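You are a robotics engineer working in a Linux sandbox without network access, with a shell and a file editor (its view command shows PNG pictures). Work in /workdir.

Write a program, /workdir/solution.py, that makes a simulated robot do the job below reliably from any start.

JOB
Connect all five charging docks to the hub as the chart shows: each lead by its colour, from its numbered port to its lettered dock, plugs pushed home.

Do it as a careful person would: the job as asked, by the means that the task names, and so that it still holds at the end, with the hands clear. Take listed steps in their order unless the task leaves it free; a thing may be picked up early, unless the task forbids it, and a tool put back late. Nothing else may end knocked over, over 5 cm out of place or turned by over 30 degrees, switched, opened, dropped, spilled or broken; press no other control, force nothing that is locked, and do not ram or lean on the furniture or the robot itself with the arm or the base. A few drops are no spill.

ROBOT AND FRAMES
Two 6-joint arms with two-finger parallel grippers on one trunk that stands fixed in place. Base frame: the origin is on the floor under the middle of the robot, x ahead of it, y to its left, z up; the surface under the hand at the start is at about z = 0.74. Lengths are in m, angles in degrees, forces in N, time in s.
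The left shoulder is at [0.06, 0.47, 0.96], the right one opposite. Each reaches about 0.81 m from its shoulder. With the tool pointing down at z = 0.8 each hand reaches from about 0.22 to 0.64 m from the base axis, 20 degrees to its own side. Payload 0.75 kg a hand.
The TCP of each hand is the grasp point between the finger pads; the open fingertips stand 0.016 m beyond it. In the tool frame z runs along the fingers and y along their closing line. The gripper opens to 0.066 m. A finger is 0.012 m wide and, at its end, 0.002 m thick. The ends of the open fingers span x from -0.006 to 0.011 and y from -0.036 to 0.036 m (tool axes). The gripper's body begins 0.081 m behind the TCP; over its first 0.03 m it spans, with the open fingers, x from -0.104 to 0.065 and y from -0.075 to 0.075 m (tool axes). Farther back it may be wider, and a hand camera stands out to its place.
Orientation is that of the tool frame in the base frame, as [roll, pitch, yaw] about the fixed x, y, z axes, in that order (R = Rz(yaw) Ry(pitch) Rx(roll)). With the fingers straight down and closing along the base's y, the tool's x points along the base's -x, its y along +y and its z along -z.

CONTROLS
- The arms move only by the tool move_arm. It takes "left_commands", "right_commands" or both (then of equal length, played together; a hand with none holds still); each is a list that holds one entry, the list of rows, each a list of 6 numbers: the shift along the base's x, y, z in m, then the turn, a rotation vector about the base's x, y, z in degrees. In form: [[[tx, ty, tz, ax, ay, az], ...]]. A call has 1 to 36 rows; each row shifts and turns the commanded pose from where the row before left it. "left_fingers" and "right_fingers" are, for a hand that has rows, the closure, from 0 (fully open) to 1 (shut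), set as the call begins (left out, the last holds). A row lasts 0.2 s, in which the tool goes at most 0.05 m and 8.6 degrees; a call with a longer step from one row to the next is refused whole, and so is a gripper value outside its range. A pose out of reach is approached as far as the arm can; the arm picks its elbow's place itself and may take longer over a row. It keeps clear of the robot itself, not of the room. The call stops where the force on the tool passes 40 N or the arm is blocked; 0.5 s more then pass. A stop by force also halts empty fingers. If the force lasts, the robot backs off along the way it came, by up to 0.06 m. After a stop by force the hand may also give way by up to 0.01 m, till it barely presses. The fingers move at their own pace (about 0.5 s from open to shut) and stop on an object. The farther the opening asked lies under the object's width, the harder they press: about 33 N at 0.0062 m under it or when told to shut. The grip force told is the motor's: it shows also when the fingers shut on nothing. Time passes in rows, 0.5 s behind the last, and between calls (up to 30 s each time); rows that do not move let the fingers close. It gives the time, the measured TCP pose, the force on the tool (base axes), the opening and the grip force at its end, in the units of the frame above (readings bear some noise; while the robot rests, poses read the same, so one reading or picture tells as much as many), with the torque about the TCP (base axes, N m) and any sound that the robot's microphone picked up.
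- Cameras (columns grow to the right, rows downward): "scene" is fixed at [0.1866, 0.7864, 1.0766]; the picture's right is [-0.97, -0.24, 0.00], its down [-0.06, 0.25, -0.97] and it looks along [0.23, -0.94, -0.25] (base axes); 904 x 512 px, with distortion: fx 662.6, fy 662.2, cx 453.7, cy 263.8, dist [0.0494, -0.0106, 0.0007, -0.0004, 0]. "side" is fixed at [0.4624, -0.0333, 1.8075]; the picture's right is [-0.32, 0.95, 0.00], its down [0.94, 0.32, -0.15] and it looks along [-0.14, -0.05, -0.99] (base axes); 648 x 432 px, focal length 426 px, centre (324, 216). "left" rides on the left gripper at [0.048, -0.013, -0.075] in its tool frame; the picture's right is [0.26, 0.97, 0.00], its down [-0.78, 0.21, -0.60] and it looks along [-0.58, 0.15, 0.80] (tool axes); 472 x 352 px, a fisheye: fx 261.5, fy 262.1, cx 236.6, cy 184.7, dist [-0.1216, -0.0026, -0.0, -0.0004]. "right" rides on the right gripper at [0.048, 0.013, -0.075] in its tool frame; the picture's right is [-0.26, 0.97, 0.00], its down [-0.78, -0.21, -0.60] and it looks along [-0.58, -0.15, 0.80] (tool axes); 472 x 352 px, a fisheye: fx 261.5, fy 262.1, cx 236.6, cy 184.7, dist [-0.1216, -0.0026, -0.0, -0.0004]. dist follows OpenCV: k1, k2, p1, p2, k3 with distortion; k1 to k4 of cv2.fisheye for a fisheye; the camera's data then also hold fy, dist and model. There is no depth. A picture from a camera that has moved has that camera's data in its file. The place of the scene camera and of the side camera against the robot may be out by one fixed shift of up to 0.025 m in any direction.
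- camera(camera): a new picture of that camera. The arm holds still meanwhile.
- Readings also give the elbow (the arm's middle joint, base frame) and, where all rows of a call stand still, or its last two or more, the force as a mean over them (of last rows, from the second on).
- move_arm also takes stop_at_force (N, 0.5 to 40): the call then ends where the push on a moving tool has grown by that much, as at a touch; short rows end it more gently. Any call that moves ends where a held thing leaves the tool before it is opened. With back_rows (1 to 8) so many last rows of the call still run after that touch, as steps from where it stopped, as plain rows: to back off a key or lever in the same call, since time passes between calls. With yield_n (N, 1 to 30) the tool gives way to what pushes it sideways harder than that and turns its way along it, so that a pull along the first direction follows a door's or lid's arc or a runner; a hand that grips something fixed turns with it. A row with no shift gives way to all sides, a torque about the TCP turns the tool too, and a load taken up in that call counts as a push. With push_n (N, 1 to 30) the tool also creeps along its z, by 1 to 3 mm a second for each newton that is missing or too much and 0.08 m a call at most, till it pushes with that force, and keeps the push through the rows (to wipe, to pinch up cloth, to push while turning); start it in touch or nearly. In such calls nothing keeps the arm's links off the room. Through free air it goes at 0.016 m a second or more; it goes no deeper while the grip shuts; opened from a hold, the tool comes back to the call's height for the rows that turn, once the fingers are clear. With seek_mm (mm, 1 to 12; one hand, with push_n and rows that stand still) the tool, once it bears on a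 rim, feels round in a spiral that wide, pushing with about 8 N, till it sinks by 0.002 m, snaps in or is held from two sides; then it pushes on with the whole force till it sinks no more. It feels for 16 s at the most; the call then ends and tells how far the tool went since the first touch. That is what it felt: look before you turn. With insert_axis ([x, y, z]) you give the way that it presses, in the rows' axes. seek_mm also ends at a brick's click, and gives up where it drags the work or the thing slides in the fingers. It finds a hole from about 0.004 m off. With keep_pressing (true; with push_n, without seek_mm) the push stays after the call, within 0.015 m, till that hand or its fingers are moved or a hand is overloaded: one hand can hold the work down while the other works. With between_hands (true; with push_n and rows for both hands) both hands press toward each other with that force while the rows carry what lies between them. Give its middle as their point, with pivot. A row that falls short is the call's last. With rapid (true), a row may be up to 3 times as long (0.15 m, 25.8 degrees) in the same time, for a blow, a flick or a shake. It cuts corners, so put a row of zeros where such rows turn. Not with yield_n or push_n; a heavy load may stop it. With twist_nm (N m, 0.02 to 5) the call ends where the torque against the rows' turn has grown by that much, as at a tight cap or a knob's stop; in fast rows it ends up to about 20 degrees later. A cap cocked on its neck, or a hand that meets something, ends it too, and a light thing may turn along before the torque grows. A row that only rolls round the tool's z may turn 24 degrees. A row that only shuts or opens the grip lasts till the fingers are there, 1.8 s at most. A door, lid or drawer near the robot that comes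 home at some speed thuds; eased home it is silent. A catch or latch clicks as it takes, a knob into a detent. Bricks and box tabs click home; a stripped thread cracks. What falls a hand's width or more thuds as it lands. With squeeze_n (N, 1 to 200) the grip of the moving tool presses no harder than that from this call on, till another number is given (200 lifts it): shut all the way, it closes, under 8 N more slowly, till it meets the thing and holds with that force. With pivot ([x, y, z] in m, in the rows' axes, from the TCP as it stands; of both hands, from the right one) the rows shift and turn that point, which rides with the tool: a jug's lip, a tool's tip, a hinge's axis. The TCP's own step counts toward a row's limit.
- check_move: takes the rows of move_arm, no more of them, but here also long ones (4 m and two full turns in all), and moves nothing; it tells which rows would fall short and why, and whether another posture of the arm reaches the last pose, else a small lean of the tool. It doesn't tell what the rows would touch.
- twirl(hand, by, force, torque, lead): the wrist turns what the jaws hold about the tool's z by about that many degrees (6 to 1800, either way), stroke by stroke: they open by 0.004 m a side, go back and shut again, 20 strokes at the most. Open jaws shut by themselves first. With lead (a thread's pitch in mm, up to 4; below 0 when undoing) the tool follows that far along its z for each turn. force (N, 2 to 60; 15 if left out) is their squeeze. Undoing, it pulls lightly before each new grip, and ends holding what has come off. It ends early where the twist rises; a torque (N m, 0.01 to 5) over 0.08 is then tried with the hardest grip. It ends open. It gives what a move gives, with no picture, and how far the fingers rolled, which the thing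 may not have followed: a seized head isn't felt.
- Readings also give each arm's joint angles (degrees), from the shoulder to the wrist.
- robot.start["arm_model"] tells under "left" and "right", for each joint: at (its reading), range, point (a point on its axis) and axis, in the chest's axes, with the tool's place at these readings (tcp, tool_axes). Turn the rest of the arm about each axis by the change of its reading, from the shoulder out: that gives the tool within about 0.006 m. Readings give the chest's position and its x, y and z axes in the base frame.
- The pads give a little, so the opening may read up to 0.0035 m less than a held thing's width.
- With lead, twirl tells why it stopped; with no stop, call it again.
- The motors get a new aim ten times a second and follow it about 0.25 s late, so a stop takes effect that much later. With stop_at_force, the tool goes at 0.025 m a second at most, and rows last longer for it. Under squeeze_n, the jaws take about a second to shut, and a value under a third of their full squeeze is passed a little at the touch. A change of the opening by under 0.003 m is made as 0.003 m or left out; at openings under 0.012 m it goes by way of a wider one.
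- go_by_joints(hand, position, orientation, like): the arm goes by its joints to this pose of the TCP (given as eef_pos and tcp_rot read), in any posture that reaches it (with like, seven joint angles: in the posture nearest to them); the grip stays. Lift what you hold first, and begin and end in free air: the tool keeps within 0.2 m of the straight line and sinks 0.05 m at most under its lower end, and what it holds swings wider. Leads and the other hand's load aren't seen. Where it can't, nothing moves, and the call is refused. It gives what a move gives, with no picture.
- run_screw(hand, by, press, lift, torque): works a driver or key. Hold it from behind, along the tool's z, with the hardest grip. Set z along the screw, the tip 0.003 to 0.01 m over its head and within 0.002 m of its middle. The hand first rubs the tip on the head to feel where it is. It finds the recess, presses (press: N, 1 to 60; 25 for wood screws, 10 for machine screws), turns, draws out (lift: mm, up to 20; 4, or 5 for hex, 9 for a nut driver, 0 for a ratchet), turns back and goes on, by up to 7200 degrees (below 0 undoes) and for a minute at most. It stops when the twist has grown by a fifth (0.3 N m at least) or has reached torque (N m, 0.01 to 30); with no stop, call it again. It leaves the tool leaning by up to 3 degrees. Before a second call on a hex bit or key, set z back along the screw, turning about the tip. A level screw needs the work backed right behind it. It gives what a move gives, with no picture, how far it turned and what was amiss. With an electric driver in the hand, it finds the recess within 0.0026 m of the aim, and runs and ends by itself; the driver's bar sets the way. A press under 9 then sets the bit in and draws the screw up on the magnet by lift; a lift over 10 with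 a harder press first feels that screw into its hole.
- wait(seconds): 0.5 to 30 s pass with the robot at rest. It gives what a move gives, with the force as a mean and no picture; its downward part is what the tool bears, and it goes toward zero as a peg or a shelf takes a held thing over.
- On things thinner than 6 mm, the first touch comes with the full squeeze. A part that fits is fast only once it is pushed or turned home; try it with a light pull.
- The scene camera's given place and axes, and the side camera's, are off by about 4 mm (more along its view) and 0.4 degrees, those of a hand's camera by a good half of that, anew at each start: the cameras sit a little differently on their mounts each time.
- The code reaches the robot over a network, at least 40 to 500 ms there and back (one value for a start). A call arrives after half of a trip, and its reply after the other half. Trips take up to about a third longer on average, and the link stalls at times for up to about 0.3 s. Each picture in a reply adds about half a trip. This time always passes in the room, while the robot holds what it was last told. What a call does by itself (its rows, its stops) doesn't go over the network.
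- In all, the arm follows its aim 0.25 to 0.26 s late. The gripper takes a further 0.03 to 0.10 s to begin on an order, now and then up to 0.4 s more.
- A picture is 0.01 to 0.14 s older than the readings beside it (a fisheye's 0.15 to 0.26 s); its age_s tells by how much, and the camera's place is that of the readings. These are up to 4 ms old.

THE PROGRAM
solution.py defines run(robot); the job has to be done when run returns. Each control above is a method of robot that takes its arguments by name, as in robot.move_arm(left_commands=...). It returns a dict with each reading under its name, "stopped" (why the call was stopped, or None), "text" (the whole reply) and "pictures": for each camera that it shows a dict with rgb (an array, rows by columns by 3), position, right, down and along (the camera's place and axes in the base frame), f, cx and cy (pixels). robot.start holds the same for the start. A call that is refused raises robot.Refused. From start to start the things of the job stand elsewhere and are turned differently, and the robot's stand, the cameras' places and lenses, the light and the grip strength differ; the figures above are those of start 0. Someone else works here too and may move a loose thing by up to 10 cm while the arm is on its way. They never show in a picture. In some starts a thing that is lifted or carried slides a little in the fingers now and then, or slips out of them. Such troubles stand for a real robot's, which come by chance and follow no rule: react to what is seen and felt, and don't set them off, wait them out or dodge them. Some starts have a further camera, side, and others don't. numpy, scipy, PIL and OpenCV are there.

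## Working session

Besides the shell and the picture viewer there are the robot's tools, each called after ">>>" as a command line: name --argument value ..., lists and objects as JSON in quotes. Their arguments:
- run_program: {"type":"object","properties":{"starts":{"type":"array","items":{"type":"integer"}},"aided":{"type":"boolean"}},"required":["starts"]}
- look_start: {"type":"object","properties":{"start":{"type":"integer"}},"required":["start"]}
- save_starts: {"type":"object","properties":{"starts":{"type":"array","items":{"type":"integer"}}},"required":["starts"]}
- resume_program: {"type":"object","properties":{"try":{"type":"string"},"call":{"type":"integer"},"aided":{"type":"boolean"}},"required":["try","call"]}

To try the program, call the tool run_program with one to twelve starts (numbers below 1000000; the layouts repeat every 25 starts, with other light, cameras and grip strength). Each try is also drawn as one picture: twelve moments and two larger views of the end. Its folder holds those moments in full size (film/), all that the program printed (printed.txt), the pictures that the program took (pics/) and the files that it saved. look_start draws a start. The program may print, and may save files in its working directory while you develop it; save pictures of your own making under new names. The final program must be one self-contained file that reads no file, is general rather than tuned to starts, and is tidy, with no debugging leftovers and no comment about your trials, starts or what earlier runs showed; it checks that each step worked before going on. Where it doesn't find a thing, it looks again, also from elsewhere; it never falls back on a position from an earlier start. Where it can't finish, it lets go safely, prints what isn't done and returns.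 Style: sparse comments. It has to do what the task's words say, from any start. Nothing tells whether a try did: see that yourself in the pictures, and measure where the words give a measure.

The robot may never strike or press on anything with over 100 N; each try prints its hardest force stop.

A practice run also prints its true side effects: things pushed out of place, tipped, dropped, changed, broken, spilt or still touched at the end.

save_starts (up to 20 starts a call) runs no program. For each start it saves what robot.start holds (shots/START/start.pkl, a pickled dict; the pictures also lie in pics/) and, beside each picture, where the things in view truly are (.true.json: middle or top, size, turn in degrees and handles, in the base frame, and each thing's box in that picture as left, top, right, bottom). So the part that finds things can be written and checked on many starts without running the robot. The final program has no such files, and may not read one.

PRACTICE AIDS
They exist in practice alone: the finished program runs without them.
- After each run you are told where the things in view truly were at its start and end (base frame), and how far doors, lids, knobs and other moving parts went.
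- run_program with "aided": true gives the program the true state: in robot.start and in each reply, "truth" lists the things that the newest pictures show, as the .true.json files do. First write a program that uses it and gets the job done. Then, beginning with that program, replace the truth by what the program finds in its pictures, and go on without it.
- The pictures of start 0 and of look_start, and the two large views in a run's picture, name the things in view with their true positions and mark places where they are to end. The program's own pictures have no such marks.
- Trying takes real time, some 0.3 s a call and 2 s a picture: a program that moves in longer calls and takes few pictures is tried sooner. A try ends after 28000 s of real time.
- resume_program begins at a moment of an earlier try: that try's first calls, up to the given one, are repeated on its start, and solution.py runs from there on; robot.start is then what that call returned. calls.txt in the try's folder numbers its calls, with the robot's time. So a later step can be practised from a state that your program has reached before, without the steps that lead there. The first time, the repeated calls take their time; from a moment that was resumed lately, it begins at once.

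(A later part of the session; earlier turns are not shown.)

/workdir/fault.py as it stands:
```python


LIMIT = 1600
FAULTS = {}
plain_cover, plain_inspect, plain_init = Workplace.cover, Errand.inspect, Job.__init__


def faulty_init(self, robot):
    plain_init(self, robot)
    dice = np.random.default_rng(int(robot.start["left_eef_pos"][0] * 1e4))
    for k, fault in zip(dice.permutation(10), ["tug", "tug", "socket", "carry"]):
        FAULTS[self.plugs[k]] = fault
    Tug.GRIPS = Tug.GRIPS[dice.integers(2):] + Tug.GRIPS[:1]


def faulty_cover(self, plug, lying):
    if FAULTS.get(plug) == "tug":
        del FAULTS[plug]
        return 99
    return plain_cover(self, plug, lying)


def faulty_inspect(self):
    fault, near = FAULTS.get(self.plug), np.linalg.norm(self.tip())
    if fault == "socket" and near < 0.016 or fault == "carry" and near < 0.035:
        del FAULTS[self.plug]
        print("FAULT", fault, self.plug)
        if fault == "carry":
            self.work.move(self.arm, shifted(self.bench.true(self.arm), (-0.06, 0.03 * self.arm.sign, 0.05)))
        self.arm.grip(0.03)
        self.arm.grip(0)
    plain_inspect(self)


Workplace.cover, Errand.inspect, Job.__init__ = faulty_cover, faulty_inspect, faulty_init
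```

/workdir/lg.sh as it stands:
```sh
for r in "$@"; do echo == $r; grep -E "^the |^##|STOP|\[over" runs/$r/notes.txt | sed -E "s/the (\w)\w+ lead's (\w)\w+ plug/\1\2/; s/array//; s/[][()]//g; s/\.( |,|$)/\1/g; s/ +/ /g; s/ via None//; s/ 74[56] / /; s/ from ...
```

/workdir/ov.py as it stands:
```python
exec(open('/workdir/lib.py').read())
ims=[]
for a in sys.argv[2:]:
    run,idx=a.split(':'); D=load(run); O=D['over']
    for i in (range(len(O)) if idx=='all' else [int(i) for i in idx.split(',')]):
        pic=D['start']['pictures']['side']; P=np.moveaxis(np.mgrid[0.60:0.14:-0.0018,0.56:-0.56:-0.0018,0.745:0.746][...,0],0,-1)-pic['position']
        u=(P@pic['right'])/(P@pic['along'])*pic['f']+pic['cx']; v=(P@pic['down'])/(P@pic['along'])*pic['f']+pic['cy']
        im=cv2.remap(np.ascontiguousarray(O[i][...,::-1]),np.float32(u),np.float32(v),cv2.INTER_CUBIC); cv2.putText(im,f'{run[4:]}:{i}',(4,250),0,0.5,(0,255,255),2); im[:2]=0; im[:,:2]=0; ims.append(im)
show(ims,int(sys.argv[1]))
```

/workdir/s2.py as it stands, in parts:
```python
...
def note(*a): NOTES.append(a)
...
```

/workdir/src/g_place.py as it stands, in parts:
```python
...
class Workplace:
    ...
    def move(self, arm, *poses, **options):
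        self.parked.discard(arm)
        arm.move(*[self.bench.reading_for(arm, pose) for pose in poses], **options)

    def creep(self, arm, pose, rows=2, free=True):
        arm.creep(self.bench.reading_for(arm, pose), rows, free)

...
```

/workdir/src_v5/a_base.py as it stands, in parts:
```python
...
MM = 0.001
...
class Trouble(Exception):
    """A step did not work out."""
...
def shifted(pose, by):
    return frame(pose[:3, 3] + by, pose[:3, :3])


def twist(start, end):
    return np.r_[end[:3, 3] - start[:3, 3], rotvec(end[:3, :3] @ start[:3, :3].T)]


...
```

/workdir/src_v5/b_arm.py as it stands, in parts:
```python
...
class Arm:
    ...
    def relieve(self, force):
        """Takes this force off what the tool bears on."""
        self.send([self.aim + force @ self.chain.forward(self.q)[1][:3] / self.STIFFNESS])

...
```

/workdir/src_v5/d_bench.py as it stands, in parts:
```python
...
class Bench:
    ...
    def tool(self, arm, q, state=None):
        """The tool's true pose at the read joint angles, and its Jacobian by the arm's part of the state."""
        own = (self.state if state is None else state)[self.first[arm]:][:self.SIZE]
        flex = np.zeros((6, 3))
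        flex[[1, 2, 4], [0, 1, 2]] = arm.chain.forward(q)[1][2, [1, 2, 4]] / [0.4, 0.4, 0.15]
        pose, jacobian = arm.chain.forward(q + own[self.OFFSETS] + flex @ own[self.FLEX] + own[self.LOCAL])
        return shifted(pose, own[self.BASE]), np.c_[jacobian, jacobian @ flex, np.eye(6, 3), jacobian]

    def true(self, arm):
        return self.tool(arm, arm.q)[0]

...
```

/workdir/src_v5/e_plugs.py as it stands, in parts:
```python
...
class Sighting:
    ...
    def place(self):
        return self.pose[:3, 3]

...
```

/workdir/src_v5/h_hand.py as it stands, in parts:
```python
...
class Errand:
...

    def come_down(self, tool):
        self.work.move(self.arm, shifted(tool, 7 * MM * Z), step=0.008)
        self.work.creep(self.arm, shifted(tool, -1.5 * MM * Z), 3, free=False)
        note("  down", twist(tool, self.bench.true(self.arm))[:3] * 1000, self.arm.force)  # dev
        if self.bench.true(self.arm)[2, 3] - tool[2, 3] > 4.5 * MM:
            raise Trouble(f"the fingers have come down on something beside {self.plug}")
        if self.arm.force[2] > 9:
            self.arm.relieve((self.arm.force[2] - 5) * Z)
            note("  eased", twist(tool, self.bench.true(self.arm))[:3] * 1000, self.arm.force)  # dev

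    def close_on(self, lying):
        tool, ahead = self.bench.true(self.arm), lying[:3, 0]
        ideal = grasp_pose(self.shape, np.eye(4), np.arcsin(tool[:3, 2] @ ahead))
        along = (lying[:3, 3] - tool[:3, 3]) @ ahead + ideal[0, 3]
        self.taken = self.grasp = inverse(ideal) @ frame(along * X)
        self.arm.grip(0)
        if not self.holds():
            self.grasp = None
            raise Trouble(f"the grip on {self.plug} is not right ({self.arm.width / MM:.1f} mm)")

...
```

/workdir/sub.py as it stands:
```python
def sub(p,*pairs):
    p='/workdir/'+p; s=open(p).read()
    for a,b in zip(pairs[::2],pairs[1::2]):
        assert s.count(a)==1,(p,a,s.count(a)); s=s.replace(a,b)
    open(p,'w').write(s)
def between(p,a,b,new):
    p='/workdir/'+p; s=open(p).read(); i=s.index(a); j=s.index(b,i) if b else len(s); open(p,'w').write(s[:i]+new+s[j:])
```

```bash
cd /workdir; cat src/b_arm.py; grep -h -B1 "eased" runs/019_*/notes.txt runs/018_*/notes.txt | grep -v "^--" | paste - - | sed -E 's/ +/ /g' | cut -c1-130
```

```text
# ---------------------------------------------------------------- arm

class Arm:
    """Drives one soft arm to poses as its motors read them, making up for friction and sag."""
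    PLAY = np.radians([0.28, 0.68, 0.42, 0.14, 0.07, 0.26])
    STIFFNESS = np.array([1.25, 3.5, 3.5, 1.2, 4.0, 1.0]) / DEG
    SCATTER = np.radians([0.1, 0.17, 0.22, 0.3, 0.25, 0.35])
    MOST_LOAD = 6.3 * DEG
    OPEN = 0.066

    def __init__(self, robot, side):
        self.robot, self.side = robot, side
        self.sign = 1 if side == "left" else -1
        self.chain, self.heard = Chain(robot.start, side), set()
        self.sense(robot.start)
        self.aim, self.way, self.slack = self.q.copy(), np.zeros(6), np.zeros(6)
        self.nominal = self.mount = inverse(self.pose) @ picture_pose(robot.start["pictures"][side])
        self.droop = np.r_[0, 0, 8 * MM, np.radians([0, -0.5, 0, -0.95, -0.3, 0])]
        self.droop_cov = np.diag(np.r_[np.full(3, 3 * MM), np.radians([1, 1, 0.5, 0.3, 0.3, 0.2])] ** 2)
        self.rest = self.chain.solve(tool_pose((0.35, 0.25 * self.sign, 0.95), 0, 15 * DEG), self.q)

    def sense(self, reply):
        def reading(name):
            return reply[f"{self.side}_{name}"]
        turn = Rotation.from_euler("xyz", reading("tcp_rot"), degrees=True).as_matrix()
        self.pose = frame(reading("eef_pos"), turn)
        joints = np.radians(reading("joint angles"))[Chain.JOINTS]
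        self.q, self.flipped = self.chain.solve(self.pose, joints), joints[4] < 0
        self.width, self.force = reading("width"), np.array(reading("wrist_force"))
        self.stopped = reply.get("stopped")
        sounds = " ".join(line for line in reply.get("text", "").splitlines() if "heard" in line)
        self.heard |= {sound for sound in ("snap", "pop") if sound in sounds}

    def droop_terms(self, q):
        """Joint offsets from the aim, per unit of a fixed pose offset and of gravity's sag."""
        pose, jacobian = self.chain.forward(q)
        terms = np.zeros((6, 9))
        terms[:, :6] = np.linalg.solve(jacobian.T @ jacobian + 1e-5 * np.eye(6), jacobian.T)
        terms[:, 3:6] = terms[:, 3:6] @ pose[:3, :3]
        terms[[1, 2, 4], [6, 7, 8]] = jacobian[2, [1, 2, 4]] / [0.4, 0.4, 0.1]
        return terms

    def aim_for(self, q, way):
        """The aim that leaves the joints at q when they come along way."""
        return q - self.droop_terms(q) @ self.droop + np.clip(way / (0.1 * DEG), -1, 1) * self.PLAY

    def send(self, aims, opening=None, still=0, **options):
        rows, last = [], self.chain.forward(self.aim)[0]
        for aim in aims:
            pose = self.chain.forward(aim)[0]
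            step = twist(last, pose)
            count = int(max(np.linalg.norm(step[:3]) / 0.048, np.linalg.norm(step[3:]) / (8.3 * DEG))) + 1
            rows += [np.r_[step[:3], step[3:] / DEG] / count] * count
            last = pose
        rows = np.array(rows + [np.zeros(6)] * still)
        if opening is not None:
            options[f"{self.side}_fingers"] = float(1 - opening / self.OPEN)
        for part in np.array_split(rows, -(-len(rows) // 36)):
            try:
                reply = self.robot.move_arm(**{f"{self.side}_commands": [part.tolist()]}, **options)
            except self.robot.Refused as refusal:
                raise Trouble(f"a move was refused: {refusal}")
            self.sense(reply)
            if self.stopped or "out of reach" in reply["text"]:
                self.restart(1 if self.stopped else 4)
                self.stopped = self.stopped or "out of reach"
                return
        if aims:
            self.aim = aims[-1]

    def restart(self, doubt):
        """After a move that was cut short, the aim is about where the arm stands."""
        self.aim, self.droop[:6] = self.q.copy(), 0
        self.droop_cov[:6, :6] += np.diag(np.r_[np.full(3, 2 * MM), np.full(3, 0.5 * DEG)] ** 2) * doubt ** 2

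    def unflip(self):
        """Brings a wrist that has bent backward into its usual posture."""
        angles = Rotation.from_matrix(self.pose[:3, :3]).as_euler("xyz", degrees=True)
        try:
            self.sense(self.robot.go_by_joints(hand=self.side, position=self.pose[:3, 3].tolist(), orientation=angles.tolist(),
                                               like=np.insert(self.q / DEG, 2, 0).tolist()))
        except self.robot.Refused as refusal:
            raise Trouble(f"a move was refused: {refusal}")
        self.restart(4)

    def learn(self, way):
        moved = np.abs(way) > 0.1 * DEG
        terms = self.droop_terms(self.q)[moved]
        error = (self.q - self.aim + np.sign(way) * self.PLAY)[moved] - terms @ self.droop
        self.droop_cov += np.diag(np.r_[np.full(3, 0.25 * MM), np.full(3, 0.05 * DEG), np.zeros(3)] ** 2)
        spread = terms @ self.droop_cov @ terms.T + np.diag(self.SCATTER[moved] ** 2)
        if error @ np.linalg.solve(spread, error) < 60:
            gain = self.droop_cov @ terms.T @ np.linalg.inv(spread)
            self.droop = self.droop + gain @ error
            self.droop_cov = self.droop_cov - gain @ terms @ self.droop_cov

    def move(self, *poses, step=0.035, opening=None, still=0, free=True):
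        """Goes through the poses in straight lines, slowing toward the last."""
        path, last = [self.q], self.pose
        for pose in poses:
            if self.chain.stretch(pose) > Chain.REACH + 0.008:
                raise Trouble("a pose is out of reach")
            change = twist(last, pose)
            rows = max(np.linalg.norm(change[:3]) / step, np.linalg.norm(change[3:]) / (6.5 * DEG))
            easing = pose is poses[-1] and rows > 1.5
            count = int(rows * (1.5 if easing else 1)) + 1
            for t in np.arange(1, count + 1) / count:
                path.append(self.chain.solve(twisted(last, change * (t * t * (3 - 2 * t) if easing else t)), path[-1]))
            last = pose
        aims, way = [], np.zeros(6)
        for before, q in zip(path, path[1:]):
            way = q - before + np.clip(way, -0.1 * DEG, 0.1 * DEG) * (np.abs(q - before) < 0.1 * DEG)
            aims.append(self.aim_for(q, way))
        self.send(aims, opening, still)
        if self.stopped:
            raise Trouble(f"the {self.side} arm was stopped: {self.stopped}")
        if free:
            self.learn(way if len(aims) > 1 else self.q - path[0])
        self.way, ran = np.sign(way), (np.abs(self.q - path[0]) > 0.15 * DEG) & free
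        self.slack = np.where(ran, self.aim - self.q - self.way * self.PLAY, -self.droop_terms(self.q) @ self.droop)

    def creep(self, pose, rows=2, free=True):
        """A short step on from the last move, for which the joints are expected to trail as they just did."""
        q, before = self.chain.solve(pose, self.q), self.q
        self.way = np.where(np.abs(q - before) > 0.03 * DEG, np.sign(q - before), self.way)
        aim = q + self.slack + self.way * self.PLAY
        self.send([self.aim + (aim - self.aim) * (row + 1) / rows for row in range(rows)])
        ran = ((self.q - before) * self.way > 0.05 * DEG) & free
        self.slack += 0.5 * ran * (self.aim - self.q - self.way * self.PLAY - self.slack)

    def press(self, pose, push):
        """Holds the pose and presses with the force push, slanting it where the shoulder is too weak."""
        q = self.chain.solve(pose, self.q)
        give = self.chain.forward(q)[1][:3] / self.STIFFNESS
        excess = push @ give[:, 0] - np.clip(push @ give[:, 0], -self.MOST_LOAD, self.MOST_LOAD)
        load = (push - excess / give[1, 0] * Y) @ give
        aim = q + self.slack + self.way * self.PLAY + load * min(1, self.MOST_LOAD / np.abs(load).max())
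        self.send([(self.aim + aim) / 2, aim], still=1)

    def relieve(self, force):
        """Takes this force off what the tool bears on."""
        self.send([self.aim + force @ self.chain.forward(self.q)[1][:3] / self.STIFFNESS])

    def grip(self, opening):
        self.send([], opening, still=1)

    def picture(self):
        return self.robot.camera(camera=self.side)["pictures"][self.side]

    def view(self):
        """A new picture with the joint angles it belongs to; the fingers are masked."""
        picture = self.picture()
        view = View(picture, self.mount)
        self.pose = picture_pose(picture) @ inverse(self.nominal)
        self.q = self.chain.solve(self.pose, self.q)
        view.arm, view.q = self, self.q
        view.free[view.cover(fingers(np.eye(4), self.width), 3)] = 0
        return view
 down [-2.3 -2.1 1. ] [ -8.6 -11.9 19.1]	 eased [6.2 8.3 6.5] [-2.4 -0.9 -0.2]
 down [-0. 0.9 1. ] [-1.5 -0.9 12.9]	 eased [-0. 0.9 1. ] [-2. -2.8 5.6]
 down [0.5 1.3 0.1] [-0.9 1.8 11.4]	 eased [0.6 1.5 0.2] [-2.7 -0.1 5.3]
 down [0.7 1.4 0.7] [-13.8 -4.6 21.6]	 eased [7.1 6.1 3.5] [ 0.2 -0.6 -0.8]
 down [-0. -0.7 0.4] [-2.7 -3.3 11.2]	 eased [0.8 1.3 0.6] [0.2 0.4 0.8]
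 down [0.8 0.9 0.8] [-0.8 -0.6 10.8]	 eased [0.7 0.8 0.8] [ 1.5 -2.3 5.9]
 down [-0.9 0.2 -0.2] [-2.3 2.2 10.5]	 eased [-0.1 -0.8 -0. ] [-2.6 0. 3.7]
 down [ 0. -0.3 -0.2] [ 1.8 1.6 10. ]	 eased [-0.2 -0.3 -0.1] [ 0.2 -1.6 3.2]
 down [-0.4 1. 0.4] [-8.1 8.9 10.8]	 eased [ 1.9 -3. 2.1] [-2. 2. 0.5]
 down [-1.8 1. -0. ] [-9.7 6.3 9.7]	 eased [ 0.8 -1.1 1.1] [-2.6 2.7 1.1]
 down [ 0.4 -1.3 -0.4] [-5.5 3.8 11.2]	 eased [ 0.5 -1. -0.3] [-6.6 4.1 5.2]
 down [1.2 0.1 0.2] [-4.3 2.7 9.3]	 eased [ 2.6 -1.2 1. ] [-1.3 2.1 2.4]
 down [ 0.5 -0.4 -0.2] [-6.1 -3.6 15.4]	 eased [ 0.5 0. -0.2] [-4.4 -3.3 3.8]
 down [-0.7 2.2 -0.2] [-13.1 -0.9 17.7]	 eased [6.9 3.8 2.4] [-1.2 -1. -0.4]
 down [ 0.7 -0.8 0.4] [-8.8 -2.1 12.7]	 eased [7.3 1.5 2.9] [-1.1 -0.6 1.1]
 down [0.9 0.3 1.1] [-8.8 1.2 16.3]	 eased [3.6 1.1 2.3] [-2.3 -0.3 -0.7]
 down [-1.2 0.6 0.1] [-6.4 6.9 9.6]	 eased [-2.1 -0.4 0.4] [-0.6 2. -1.1]
 down [-0.1 1.6 0.8] [-4.4 -5.1 9.1]	 eased [0.5 3.6 2.2] [ 0.7 -0.2 -3.2]
 down [ 0.4 -0.4 0.4] [-8.1 2. 10.4]	 eased [ 0.3 -0.3 0.4] [-1.7 -0.2 -1.5]
 down [-0.8 -0.5 0.4] [-8.7 1.1 11.4]	 eased [1.8 0.3 2.5] [-0.5 -0.5 -4.2]
 down [-0.4 -0.6 -0.6] [-0.5 -1.5 10.4]	 eased [-1.3 -0.6 -0.6] [ 1.7 1.4 -2.3]
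 down [-2. -0.9 0.6] [-10. -9.5 18.4]	 eased [-0.9 -0.2 1.8] [-0.3 -0.4 -3.8]
 down [-0.5 -0.1 0.6] [-1. -1.3 10.9]	 eased [-1.7 -0. 1. ] [ 3.9 1.1 -2.9]
 down [0. 0.2 1.4] [-15.8 -2.6 26.1]	 eased [1.2 0.5 3.9] [-1.5 -0.2 -3.7]
 down [0.1 0.4 0.3] [-8.6 -7.3 15.3]	 eased [0.2 2.8 2.2] [-0.3 -0.1 -3.1]
 down [0.4 0.2 0.6] [-1.4 -1.9 10.5]	 eased [0. 0.3 0.7] [ 3.1 1.3 -2.9]
 down [ 1.2 -0.6 0.2] [-1.2 -2.8 13.8]	 eased [ 0.8 -0.8 0.4] [ 4.8 0.3 -1.5]
 down [ 0.7 -0.6 -0. ] [-3.4 4.6 10.9]	 eased [ 3. -3.1 3.4] [ 2.1 -0.5 -2.2]
 down [ 0.2 0.4 -0.2] [-5.2 4. 9.1]	 eased [ 0.7 -0.8 0.3] [-0.5 0.8 -3.5]
 down [0.8 0.3 0.2] [-1.5 -0.7 9.7]	 eased [ 0. -0.2 1.2] [ 3.2 1. -2.7]
 down [0.5 1.2 1.2] [-5.1 -6.2 11.1]	 eased [1. 2.7 3.3] [ 0.2 0. -2.8]
 down [1.2 0.3 1.2] [-3.6 -3.6 10.1]	 eased [2.4 1.5 2.1] [ 0.2 -1. -3.3]
 down [-0.2 -1. 0.2] [-1.5 0.3 10.4]	 eased [-0.3 -1. 0.3] [ 2.3 -5.2 -1.3]
 down [-0.5 0.3 1.2] [-2.1 -0.9 9.7]	 eased [-0.6 -0.3 2.5] [ 1.5 1.8 -3.6]
 down [0.5 0.4 1.3] [ 0.6 -1.1 11.7]	 eased [-0.9 0.7 2.1] [ 3.9 0.1 -3.2]
 down [ 0.9 -0. 1.3] [-1.5 -1.9 11.4]	 eased [-0.2 1.1 1.3] [ 2.9 0.2 -2.7]
 down [ 0.2 -0.6 0.3] [-6.9 6.6 12. ]	 eased [ 0.9 -2.1 1.9] [-0.1 -0.5 -3. ]
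 down [0.1 0.6 0.6] [-2.1 4. 10.9]	 eased [-0.2 0.1 0.8] [ 2. -1.7 -1.3]
 down [0.6 1.3 1.5] [-0.5 -0.4 10.3]	 eased [-1.2 1.8 1.6] [ 1.1 3.4 -2.5]
 down [2. 1.6 1.4] [-2.3 2.7 13.4]	 eased [2.3 1.1 1.7] [ 0.9 3.1 -2.5]
 down [ 0.9 -0.1 0.9] [-10.2 -0.2 13.8]	 eased [ 2. -1.1 3. ] [-0.5 0.5 -3.2]
 down [-0.2 -0.6 0.9] [-5.9 -1.4 11.1]	 eased [0.4 0.3 2.6] [ 0. -0.8 -2.9]
 down [0.4 0.6 1. ] [-11.2 -7.8 17.6]	 eased [2.2 1.6 2.4] [-0.6 0.3 -1.7]
 down [ 0.1 -1. 1.2] [-0.6 -0.4 12.5]	 eased [-1.1 -1.7 1.9] [ 1.3 0.5 -5.2]
 down [-0.3 0.3 -0.3] [-6.8 -1.9 11.2]	 eased [0.2 1.1 0.4] [-1. -1.8 -3.6]
 down [0.2 0.6 0.1] [ 0.1 -1.9 12.5]	 eased [-1.1 1.7 1.3] [ 2.4 2.1 -3.5]
 down [-0.4 -0. 0.8] [-1.9 1.6 9.4]	 eased [-0.8 0.1 2.1] [ 3.4 -2.9 -2.3]
 down [-0.8 0.2 0. ] [-2.9 -1.3 9.7]	 eased [0.6 1.6 3.2] [-0.3 -1.2 -2.8]
 down [ 0.6 -0.3 0.7] [-8.2 -1.3 11. ]	 eased [2. 0.1 3.1] [ 0.4 0.2 -2.4]
 down [-1.2 1.6 0.1] [-7. 5.9 9.8]	 eased [0.2 0. 2.5] [ 1.8 -1. -3.4]
 down [-0.4 -0.1 -0.1] [ 2.3 -2.8 9.2]	 eased [-0.9 0.2 0.2] [ 5.8 -5.8 -0.4]
 down [-1. 1.6 0.1] [-6.3 7.9 13.5]	 eased [ 1. -0.7 2.2] [-0.8 -2.2 -1.8]
 down [-0.7 0.2 0.1] [-1.3 1.3 9.8]	 eased [-2. -0.8 0. ] [ 4.9 3.9 -0.5]
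 down [-0.7 0.6 0.4] [-2.1 -3.9 19.6]	 eased [-0.8 0.4 0.8] [ 2.3 1.7 -3. ]
 down [0.7 0.9 0.3] [-2.2 2.9 14.4]	 eased [0. 1.9 2.2] [ 1.8 -4.1 -3.8]
 down [-0.7 -0.2 -0.4] [-9.2 -3.3 18.1]	 eased [ 1.3 -0.7 0.8] [ 0.7 0.1 -3. ]
 down [0.8 1. 0.4] [-5.4 -4. 9.1]	 eased [2.1 0.8 3. ] [-0.3 -0.3 -3.9]
 down [ 0.9 -0. 1.1] [-4.1 -3.3 9.9]	 eased [1.4 1.4 2.2] [-0.3 -1.4 -2.3]
```

```bash
cd /workdir; python3 - <<'E'
from sub import *
between('src/h_hand.py','    def come_down(self, tool):','    def close_on(','''    def come_down(self, tool):
        """Sets the fingertips lightly on the table, once more if they slide off their place."""
        for again in (False, True):
            if again:
                self.work.move(self.arm, shifted(tool, 18 * MM * Z), step=0.012, still=1)
            self.work.move(self.arm, shifted(tool, 7 * MM * Z), step=0.008)
            self.work.creep(self.arm, shifted(tool, -1.5 * MM * Z), 3, free=False)
            note("  down", twist(tool, self.bench.true(self.arm))[:3] * 1000, self.arm.force)  # dev
            if self.bench.true(self.arm)[2, 3] - tool[2, 3] > 4.5 * MM:
                raise Trouble(f"the fingers have come down on something beside {self.plug}")
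            if self.arm.force[2] > 9:
                self.arm.relieve((self.arm.force[2] - 5) * Z)
                note("  eased", twist(tool, self.bench.true(self.arm))[:3] * 1000, self.arm.force)  # dev
            if np.linalg.norm(twist(tool, self.bench.true(self.arm))[:3]) < 5 * MM:
                return

''')
sub('fault.py','''    if FAULTS.get(plug) == "tug":
        del FAULTS[plug]
        return 99''','''    if FAULTS.get(plug) == "tug" and not plug.tugs:
        return 99''')
E
python3 build.py
```

```text
2147 lines
```

>>> run_program --starts '[36,13,16,19,21,22,23,49]' --aided true

```text
start 36: the program ran to its end; ended at 709 s after 567 calls; force stops 0; side effects: none; picture: runs/020_start36/film.png
truly, at the start (base frame, m): red lead middle [0.337, 0.148, 0.743]; red flat plug middle [0.459, 0.137, 0.745], turned -112.0 degrees; red round plug middle [0.424, 0.055, 0.746], turned -116.0 degrees; blue lead middle [0.262, -0.306, 0.742]; blue flat plug middle [0.351, -0.219, 0.745], turned -67.0 degrees; blue round plug middle [0.387, -0.301, 0.746], turned -67.0 degrees; yellow lead middle [0.294, -0.052, 0.742]; yellow flat plug middle [0.414, -0.02, 0.745], turned -96.0 degrees; yellow round plug middle [0.405, -0.109, 0.746], turned -96.0 degrees; green lead middle [0.354, 0.185, 0.743]; green flat plug middle [0.414, 0.295, 0.745], turned -50.0 degrees; green round plug middle [0.472, 0.226, 0.746], turned -52.0 degrees; white lead middle [0.365, -0.179, 0.744]; white flat plug middle [0.477, -0.125, 0.745], turned -86.0 degrees; white round plug middle [0.483, -0.214, 0.746], turned -86.0 degrees; docked battery middle [0.572, 0.16, 0.805], turned -90.0 degrees
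truly, at the end (base frame, m): red lead middle [0.463, 0.084, 0.773]; red flat plug middle [0.51, 0.031, 0.774], turned -90.0 degrees; red round plug middle [0.51, 0.246, 0.774], turned -79.0 degrees; blue lead middle [0.444, 0.053, 0.765]; blue flat plug middle [0.51, -0.041, 0.774], turned -90.0 degrees; blue round plug middle [0.511, 0.159, 0.774], turned -88.0 degrees; yellow lead middle [0.41, -0.054, 0.753]; yellow flat plug middle [0.51, 0.067, 0.774], turned -90.0 degrees; yellow round plug middle [0.511, -0.175, 0.773], turned -90.0 degrees; green lead middle [0.463, -0.101, 0.772]; green flat plug middle [0.51, -0.005, 0.774], turned -90.0 degrees; green round plug middle [0.51, -0.264, 0.775], turned -101.0 degrees; white lead middle [0.418, -0.216, 0.754]; white flat plug middle [0.51, -0.077, 0.774], turned -90.0 degrees; white round plug middle [0.51, -0.355, 0.773], turned -90.0 degrees; docked battery middle [0.572, -0.355, 0.805], turned -90.0 degrees
295 the green lead's round plug does not show from close by
616 the green lead's round plug is not where it was
709 calls 567 time 709.2 cpu 75.237452793

start 13: the program ran to its end; ended at 1210 s after 714 calls; force stops 0; side effects: none; picture: runs/020_start13/film.png
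truly, at the start (base frame, m): red lead middle [0.311, 0.145, 0.743]; red flat plug middle [0.435, 0.126, 0.745], turned -120.0 degrees; red round plug middle [0.389, 0.049, 0.746], turned -120.0 degrees; blue lead middle [0.311, -0.441, 0.742]; blue flat plug middle [0.404, -0.357, 0.745], turned -69.0 degrees; blue round plug middle [0.437, -0.441, 0.746], turned -69.0 degrees; yellow lead middle [0.337, -0.12, 0.742]; yellow flat plug middle [0.428, -0.033, 0.745], turned -67.0 degrees; yellow round plug middle [0.463, -0.117, 0.746], turned -67.0 degrees; green lead middle [0.327, 0.198, 0.743]; green flat plug middle [0.417, 0.278, 0.745], turned -73.0 degrees; green round plug middle [0.457, 0.197, 0.746], turned -70.0 degrees; white lead middle [0.298, -0.268, 0.742]; white flat plug middle [0.376, -0.17, 0.745], turned -59.0 degrees; white round plug middle [0.422, -0.247, 0.746], turned -59.0 degrees; docked battery middle [0.572, 0.16, 0.805], turned -90.0 degrees
truly, at the end (base frame, m): red lead middle [0.428, 0.137, 0.76]; red flat plug middle [0.511, 0.031, 0.774], turned -90.0 degrees; red round plug middle [0.511, 0.249, 0.774], turned -88.0 degrees; blue lead middle [0.423, 0.08, 0.766]; blue flat plug middle [0.51, -0.041, 0.774], turned -90.0 degrees; blue round plug middle [0.511, 0.16, 0.773], turned -90.0 degrees; yellow lead middle [0.41, -0.055, 0.753]; yellow flat plug middle [0.51, 0.067, 0.774], turned -90.0 degrees; yellow round plug middle [0.511, -0.175, 0.773], turned -90.0 degrees; green lead middle [0.365, 0.05, 0.749]; green flat plug middle [0.288, 0.082, 0.748], turned 50.0 degrees; green round plug middle [0.319, -0.107, 0.747], turned -142.0 degrees; white lead middle [0.417, -0.215, 0.755]; white flat plug middle [0.51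, -0.077, 0.774], turned -90.0 degrees; white round plug middle [0.51, -0.355, 0.773], turned -91.0 degrees; docked battery middle [0.572, -0.355, 0.805], turned -90.0 degrees
n another way
560 the green lead's flat plug is not where it was
570 the green lead's flat plug is not where it was
581 the green lead's flat plug is not where it was
592 the green lead's flat plug is not where it was
602 the green lead's flat plug is not where it was
613 the green lead's flat plug is not where it was
623 the green lead's flat plug is not where it was
634 the green lead's flat plug is not where it was
644 the green lead's flat plug is not where it was
655 the green lead's flat plug is not where it was
665 the green lead's flat plug is not where it was
676 the green lead's flat plug is not where it was
686 the green lead's flat plug is not where it was
696 the green lead's flat plug is not where it was
707 the green lead's flat plug is not where it was
718 the green lead's flat plug is not where it was
728 the green lead's flat plug is not where it was
738 the green lead's flat plug is not where it was
749 the green lead's flat plug is not where it was
760 the green lead's flat plug is not where it was
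770 the green lead's flat plug is not where it was
780 the green lead's flat plug is not where it was
791 the green lead's flat plug is not where it was
801 the green lead's flat plug is not where it was
812 the green lead's flat plug is not where it was
822 the green lead's flat plug is not where it was
832 the green lead's flat plug is not where it was
846 the grip on the green lead's round plug is not right (8.8 mm)
858 the grip on the green lead's round plug is not right (8.8 mm)
870 the grip on the green lead's round plug is not right (8.8 mm)
882 the grip on the green lead's round plug is not right (9.0 mm)
894 the grip on the green lead's round plug is not right (9.0 mm)
906 the grip on the green lead's round plug is not right (9.0 mm)
919 the grip on the green lead's round plug is not right (8.8 mm)
931 the grip on the green lead's round plug is not right (8.8 mm)
944 a cable lies across the blue lead's flat plug
1209 not done: the red lead's flat plug is not home
1209 not done: the red lead's round plug is not home
1209 not done: the yellow lead's flat plug is not home
1209 not done: the yellow lead's round plug is not home
1209 not done: the green lead's flat plug is not home
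1209 not done: the green lead's round plug is not home
1209 not done: the blue lead's flat plug is not home
1209 not done: the blue lead's round plug is not home
1209 not done: the white lead's flat plug is not home
1209 calls 714 time 1209.4 cpu 116.222803805

start 16: the program ran to its end; ended at 748 s after 503 calls; force stops 0; side effects: none; picture: runs/020_start16/film.png
truly, at the start (base frame, m): red lead middle [0.343, 0.031, 0.742]; red flat plug middle [0.462, 0.07, 0.745], turned -93.0 degrees; red round plug middle [0.457, -0.02, 0.746], turned -93.0 degrees; blue lead middle [0.31, -0.493, 0.742]; blue flat plug middle [0.404, -0.41, 0.745], turned -69.0 degrees; blue round plug middle [0.436, -0.494, 0.746], turned -69.0 degrees; yellow lead middle [0.319, -0.143, 0.742]; yellow flat plug middle [0.434, -0.093, 0.745], turned -88.0 degrees; yellow round plug middle [0.438, -0.183, 0.746], turned -88.0 degrees; green lead middle [0.373, 0.292, 0.742]; green flat plug middle [0.494, 0.327, 0.745], turned -95.0 degrees; green round plug middle [0.486, 0.237, 0.746], turned -95.0 degrees; white lead middle [0.271, -0.304, 0.742]; white flat plug middle [0.37, -0.227, 0.745], turned -73.0 degrees; white round plug middle [0.397, -0.313, 0.746], turned -73.0 degrees; docked battery middle [0.572, 0.11, 0.805], turned -90.0 degrees
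truly, at the end (base frame, m): red lead middle [0.432, 0.09, 0.759]; red flat plug middle [0.51, -0.019, 0.774], turned -90.0 degrees; red round plug middle [0.511, 0.2, 0.774], turned -90.0 degrees; blue lead middle [0.426, 0.029, 0.767]; blue flat plug middle [0.51, -0.091, 0.774], turned -91.0 degrees; blue round plug middle [0.511, 0.11, 0.774], turned -90.0 degrees; yellow lead middle [0.41, -0.107, 0.753]; yellow flat plug middle [0.51, 0.016, 0.774], turned -89.0 degrees; yellow round plug middle [0.511, -0.225, 0.774], turned -90.0 degrees; green lead middle [0.413, -0.185, 0.757]; green flat plug middle [0.51, -0.055, 0.774], turned -89.0 degrees; green round plug middle [0.51, -0.315, 0.773], turned -90.0 degrees; white lead middle [0.418, -0.266, 0.756]; white flat plug middle [0.51, -0.127, 0.774], turned -90.0 degrees; white round plug middle [0.511, -0.405, 0.774], turned -90.0 degrees; docked battery middle [0.572, -0.405, 0.805], turned -90.0 degrees
206 a cable lies across the blue lead's flat plug
351 the red lead's round plug has to be taken another way
748 calls 503 time 747.6 cpu 64.33378976

start 19: the program ran to its end; ended at 582 s after 441 calls; force stops 0; side effects: none; picture: runs/020_start19/film.png
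truly, at the start (base frame, m): red lead middle [0.282, 0.052, 0.742]; red flat plug middle [0.368, 0.143, 0.745], turned -64.0 degrees; red round plug middle [0.407, 0.062, 0.746], turned -64.0 degrees; blue lead middle [0.262, -0.239, 0.743]; blue flat plug middle [0.391, -0.219, 0.745], turned -99.0 degrees; blue round plug middle [0.361, -0.306, 0.746], turned -101.0 degrees; yellow lead middle [0.294, -0.092, 0.742]; yellow flat plug middle [0.392, -0.017, 0.745], turned -73.0 degrees; yellow round plug middle [0.419, -0.103, 0.746], turned -73.0 degrees; green lead middle [0.335, 0.27, 0.742]; green flat plug middle [0.421, 0.361, 0.745], turned -65.0 degrees; green round plug middle [0.46, 0.279, 0.746], turned -65.0 degrees; white lead middle [0.347, -0.185, 0.742]; white flat plug middle [0.465, -0.142, 0.745], turned -91.0 degrees; white round plug middle [0.463, -0.232, 0.746], turned -91.0 degrees; docked battery middle [0.572, 0.16, 0.805], turned -90.0 degrees
truly, at the end (base frame, m): red lead middle [0.432, 0.139, 0.757]; red flat plug middle [0.51, 0.031, 0.774], turned -90.0 degrees; red round plug middle [0.511, 0.25, 0.774], turned -89.0 degrees; blue lead middle [0.427, 0.077, 0.766]; blue flat plug middle [0.51, -0.041, 0.774], turned -90.0 degrees; blue round plug middle [0.511, 0.16, 0.774], turned -89.0 degrees; yellow lead middle [0.41, -0.056, 0.753]; yellow flat plug middle [0.51, 0.067, 0.773], turned -89.0 degrees; yellow round plug middle [0.511, -0.175, 0.774], turned -90.0 degrees; green lead middle [0.413, -0.134, 0.758]; green flat plug middle [0.51, -0.005, 0.773], turned -90.0 degrees; green round plug middle [0.511, -0.265, 0.774], turned -90.0 degrees; white lead middle [0.418, -0.215, 0.755]; white flat plug middle [0.51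, -0.077, 0.774], turned -90.0 degrees; white round plug middle [0.51, -0.355, 0.773], turned -90.0 degrees; docked battery middle [0.572, -0.355, 0.805], turned -90.0 degrees
582 calls 441 time 582.1 cpu 55.559948623

start 21: the program ran to its end; ended at 705 s after 548 calls; force stops 0; side effects: none; picture: runs/020_start21/film.png
truly, at the start (base frame, m): red lead middle [0.351, 0.084, 0.742]; red flat plug middle [0.465, 0.135, 0.745], turned -87.0 degrees; red round plug middle [0.471, 0.045, 0.746], turned -87.0 degrees; blue lead middle [0.314, -0.372, 0.742]; blue flat plug middle [0.422, -0.307, 0.745], turned -80.0 degrees; blue round plug middle [0.437, -0.396, 0.746], turned -80.0 degrees; yellow lead middle [0.323, -0.114, 0.742]; yellow flat plug middle [0.424, -0.04, 0.745], turned -75.0 degrees; yellow round plug middle [0.448, -0.126, 0.746], turned -75.0 degrees; green lead middle [0.379, 0.369, 0.742]; green flat plug middle [0.504, 0.356, 0.745], turned -117.0 degrees; green round plug middle [0.463, 0.275, 0.746], turned -117.0 degrees; white lead middle [0.344, -0.252, 0.742]; white flat plug middle [0.442, -0.173, 0.745], turned -72.0 degrees; white round plug middle [0.47, -0.259, 0.746], turned -72.0 degrees; docked battery middle [0.572, -0.175, 0.805], turned -90.0 degrees
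truly, at the end (base frame, m): red lead middle [0.434, 0.142, 0.758]; red flat plug middle [0.51, 0.031, 0.774], turned -90.0 degrees; red round plug middle [0.511, 0.25, 0.774], turned -91.0 degrees; blue lead middle [0.427, 0.08, 0.767]; blue flat plug middle [0.51, -0.041, 0.774], turned -90.0 degrees; blue round plug middle [0.511, 0.16, 0.774], turned -90.0 degrees; yellow lead middle [0.41, -0.055, 0.753]; yellow flat plug middle [0.51, 0.067, 0.774], turned -90.0 degrees; yellow round plug middle [0.511, -0.175, 0.774], turned -90.0 degrees; green lead middle [0.413, -0.134, 0.758]; green flat plug middle [0.51, -0.005, 0.774], turned -90.0 degrees; green round plug middle [0.511, -0.265, 0.774], turned -90.0 degrees; white lead middle [0.418, -0.216, 0.755]; white flat plug middle [0.51, -0.077, 0.774], turned -90.0 degrees; white round plug middle [0.51, -0.355, 0.773], turned -89.0 degrees; docked battery middle [0.572, -0.355, 0.805], turned -90.0 degrees
476 a cable lies across the green lead's flat plug
560 the green lead's round plug is not where it was
564 a cable lies across the green lead's round plug
579 a pose is out of reach
602 a cable lies across the green lead's round plug
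622 a cable lies across the green lead's round plug
705 calls 548 time 704.7 cpu 73.340997987

start 22: the program ran to its end; ended at 683 s after 521 calls; force stops 0; side effects: none; picture: runs/020_start22/film.png
truly, at the start (base frame, m): red lead middle [0.278, 0.182, 0.745]; red flat plug middle [0.409, 0.152, 0.745], turned -117.0 degrees; red round plug middle [0.34, 0.081, 0.746], turned -124.0 degrees; blue lead middle [0.266, -0.436, 0.742]; blue flat plug middle [0.344, -0.339, 0.745], turned -60.0 degrees; blue round plug middle [0.389, -0.417, 0.746], turned -60.0 degrees; yellow lead middle [0.286, -0.041, 0.742]; yellow flat plug middle [0.409, -0.016, 0.745], turned -100.0 degrees; yellow round plug middle [0.394, -0.105, 0.746], turned -100.0 degrees; green lead middle [0.274, 0.208, 0.742]; green flat plug middle [0.346, 0.309, 0.745], turned -55.0 degrees; green round plug middle [0.398, 0.235, 0.746], turned -58.0 degrees; white lead middle [0.306, -0.272, 0.742]; white flat plug middle [0.393, -0.182, 0.745], turned -65.0 degrees; white round plug middle [0.431, -0.264, 0.746], turned -65.0 degrees; docked battery middle [0.572, 0.16, 0.805], turned -90.0 degrees
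truly, at the end (base frame, m): red lead middle [0.432, 0.14, 0.758]; red flat plug middle [0.51, 0.031, 0.774], turned -90.0 degrees; red round plug middle [0.511, 0.25, 0.773], turned -90.0 degrees; blue lead middle [0.427, 0.08, 0.767]; blue flat plug middle [0.51, -0.041, 0.774], turned -90.0 degrees; blue round plug middle [0.511, 0.16, 0.774], turned -90.0 degrees; yellow lead middle [0.41, -0.056, 0.754]; yellow flat plug middle [0.51, 0.067, 0.774], turned -90.0 degrees; yellow round plug middle [0.511, -0.175, 0.774], turned -90.0 degrees; green lead middle [0.413, -0.134, 0.757]; green flat plug middle [0.511, -0.005, 0.774], turned -90.0 degrees; green round plug middle [0.511, -0.265, 0.774], turned -90.0 degrees; white lead middle [0.418, -0.216, 0.755]; white flat plug middle [0.51, -0.077, 0.774], turned -90.0 degrees; white round plug middle [0.51, -0.355, 0.773], turned -90.0 degrees; docked battery middle [0.572, -0.355, 0.805], turned -90.0 degrees
683 calls 521 time 682.9 cpu 65.833021411

start 23: the program ran to its end; ended at 724 s after 518 calls; force stops 0; side effects: none; picture: runs/020_start23/film.png
truly, at the start (base frame, m): red lead middle [0.337, 0.028, 0.742]; red flat plug middle [0.453, 0.074, 0.745], turned -89.0 degrees; red round plug middle [0.454, -0.016, 0.746], turned -89.0 degrees; blue lead middle [0.257, -0.37, 0.743]; blue flat plug middle [0.341, -0.276, 0.745], turned -64.0 degrees; blue round plug middle [0.381, -0.358, 0.746], turned -61.0 degrees; yellow lead middle [0.303, -0.111, 0.742]; yellow flat plug middle [0.422, -0.071, 0.745], turned -92.0 degrees; yellow round plug middle [0.418, -0.161, 0.746], turned -92.0 degrees; green lead middle [0.355, 0.334, 0.742]; green flat plug middle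 [0.478, 0.309, 0.745], turned -122.0 degrees; green round plug middle [0.43, 0.233, 0.746], turned -122.0 degrees; white lead middle [0.365, -0.354, 0.742]; white flat plug middle [0.461, -0.273, 0.745], turned -71.0 degrees; white round plug middle [0.49, -0.358, 0.746], turned -72.0 degrees; docked battery middle [0.572, 0.11, 0.805], turned -90.0 degrees
truly, at the end (base frame, m): red lead middle [0.432, 0.09, 0.758]; red flat plug middle [0.511, -0.019, 0.774], turned -90.0 degrees; red round plug middle [0.511, 0.2, 0.773], turned -90.0 degrees; blue lead middle [0.427, 0.028, 0.767]; blue flat plug middle [0.51, -0.091, 0.774], turned -90.0 degrees; blue round plug middle [0.511, 0.11, 0.774], turned -90.0 degrees; yellow lead middle [0.41, -0.105, 0.753]; yellow flat plug middle [0.51, 0.017, 0.774], turned -90.0 degrees; yellow round plug middle [0.51, -0.225, 0.773], turned -89.0 degrees; green lead middle [0.413, -0.184, 0.757]; green flat plug middle [0.51, -0.055, 0.774], turned -90.0 degrees; green round plug middle [0.511, -0.315, 0.774], turned -90.0 degrees; white lead middle [0.418, -0.266, 0.756]; white flat plug middle [0.51, -0.127, 0.774], turned -90.0 degrees; white round plug middle [0.511, -0.405, 0.774], turned -89.0 degrees; docked battery middle [0.572, -0.405, 0.805], turned -90.0 degrees
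724 calls 518 time 724.2 cpu 63.713219109

start 49: the program ran to its end; ended at 734 s after 516 calls; force stops 0; side effects: none; picture: runs/020_start49/film.png
truly, at the start (base frame, m): red lead middle [0.278, 0.112, 0.742]; red flat plug middle [0.402, 0.122, 0.745], turned -107.0 degrees; red round plug middle [0.377, 0.035, 0.746], turned -107.0 degrees; blue lead middle [0.336, -0.232, 0.743]; blue flat plug middle [0.462, -0.211, 0.745], turned -99.0 degrees; blue round plug middle [0.438, -0.299, 0.746], turned -96.0 degrees; yellow lead middle [0.321, -0.044, 0.742]; yellow flat plug middle [0.444, -0.027, 0.745], turned -103.0 degrees; yellow round plug middle [0.424, -0.115, 0.746], turned -103.0 degrees; green lead middle [0.331, 0.157, 0.744]; green flat plug middle [0.413, 0.227, 0.745], turned -54.0 degrees; green round plug middle [0.466, 0.154, 0.746], turned -54.0 degrees; white lead middle [0.296, -0.233, 0.743]; white flat plug middle [0.393, -0.155, 0.745], turned -77.0 degrees; white round plug middle [0.426, -0.253, 0.746], turned -80.0 degrees; docked battery middle [0.572, -0.265, 0.805], turned -90.0 degrees
truly, at the end (base frame, m): red lead middle [0.436, 0.169, 0.765]; red flat plug middle [0.51, 0.031, 0.774], turned -90.0 degrees; red round plug middle [0.511, 0.25, 0.773], turned -90.0 degrees; blue lead middle [0.411, 0.057, 0.769]; blue flat plug middle [0.51, -0.041, 0.774], turned -90.0 degrees; blue round plug middle [0.511, 0.16, 0.774], turned -90.0 degrees; yellow lead middle [0.41, -0.054, 0.753]; yellow flat plug middle [0.51, 0.067, 0.774], turned -90.0 degrees; yellow round plug middle [0.511, -0.175, 0.774], turned -90.0 degrees; green lead middle [0.417, -0.122, 0.758]; green flat plug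 middle [0.51, -0.005, 0.774], turned -90.0 degrees; green round plug middle [0.511, -0.265, 0.773], turned -90.0 degrees; white lead middle [0.417, -0.215, 0.755]; white flat plug middle [0.51, -0.077, 0.774], turned -90.0 degrees; white round plug middle [0.51, -0.355, 0.773], turned -89.0 degrees; docked battery middle [0.572, -0.355, 0.805], turned -90.0 degrees
131 a cable lies across the blue lead's flat plug
157 the white lead's flat plug is not where it was
497 the blue lead's round plug is not where it was
734 calls 516 time 734.4 cpu 68.328575565
```

```bash
cd /workdir; bash lg.sh 020_start13 | awk '!s[$0]++' | sed -n 1,60p; python3 ov.py 3 020_start13:all
```

```text
== 020_start13

wf 5 R15 374 -174 29 via 357.4, -230 , 25 @0
yf 1 R22 425 -38 24 via 317.4, 50 , 49 @1
rr A L15 386 45 -28 via 357.4, 110 , -37 @2
yf 1 L22 317 49 55 @3
yr C R22 462 -117 19 @4
wf 5 R15 356 -230 25 @5
bf 4 R8 401 -358 20 via 397.4, -400 , 0 @6
wr E R22 423 -252 -27 @7
gf 3 L15 412 274 19 via 437.4, 370 , 0 @8
gr D L15 454 193 19 via 437.4, 290 , 0 @9
rf 2 L22 432 124 -39 @10
rr A L22 357 110 -32
## rr is not where it was
rr A L22 391 42 -20 @11
gr D L22 438 291 20 via 317.4, 20 , -58 @12
gf 3 L22 430 357 52 via 292.4, 90 , 0 @13
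gr D R0 320 25 -77 via 317.4, -150 , -8
## gr is not where it was
gf 3 L40 321 25 -84
## gf is not where it was
gr D R0 321 24 -81 via 317.4, -150 , -7
gr D R0 322 23 -81 via 317.4, -150 , -7 @14
gf 3 L40 296 82 -40
## gf has to be taken another way
gf 3 L40 293 72 -120
gf 3 R34 314 -147 -57
gf 3 L40 285 70 -121
gf 3 R34 314 -148 -60
gf 3 R34 314 -147 -60
gf 3 L40 285 69 -121
gr D L28 285 69 -121 via 317.4, -80 , 0
## the grip on gr is not R8.8 mm
gr D L28 284 72 -121 via 317.4, -80 , 0
gr D L28 285 71 -121 via 317.4, -80 , 0
gr D L28 286 71 -121 via 317.4, -80 , 0
## the grip on gr is not R9.0 mm
gr D L28 286 72 -121 via 317.4, -80 , 0
gr D L28 287 71 -121 via 317.4, -80 , 0
gr D L28 284 71 -121 via 317.4, -80 , 0
bf 4 R8 397 -401 0 via 347.4, -200 , 38
## a cable lies across bf
bf 4 righttug 8 397 -401 0 via 347.4, -200 , 39 @15
br B R8 433 -444 19 via 317.4, -270 , 0 @16
gr D R22 315 -145 -53 via 317.4, -130 , 0 @17
bf 4 R22 342 -200 5 via 317.4, -40 , 12 @18
bf 4 R22 318 -40 17 via 277.4, -200 , 0 @19
gr D R22 315 -127 -49 via 317.4, -110 , 0 @20
bf 4 R22 275 -199 -3 via 317.4, 0 , 22 @21
bf 4 R22 318 3 27 @22
br B R15 315 -271 0 via 317.4, -20 , -70 @23
br B L22 314 -22 -76 @24
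## not done: rf is not home
## not done: rr is not home
## not done: yf is not home
## not done: yr is not home
## not done: gf is not home
## not done: gr is not home
## not done: bf is not home
```

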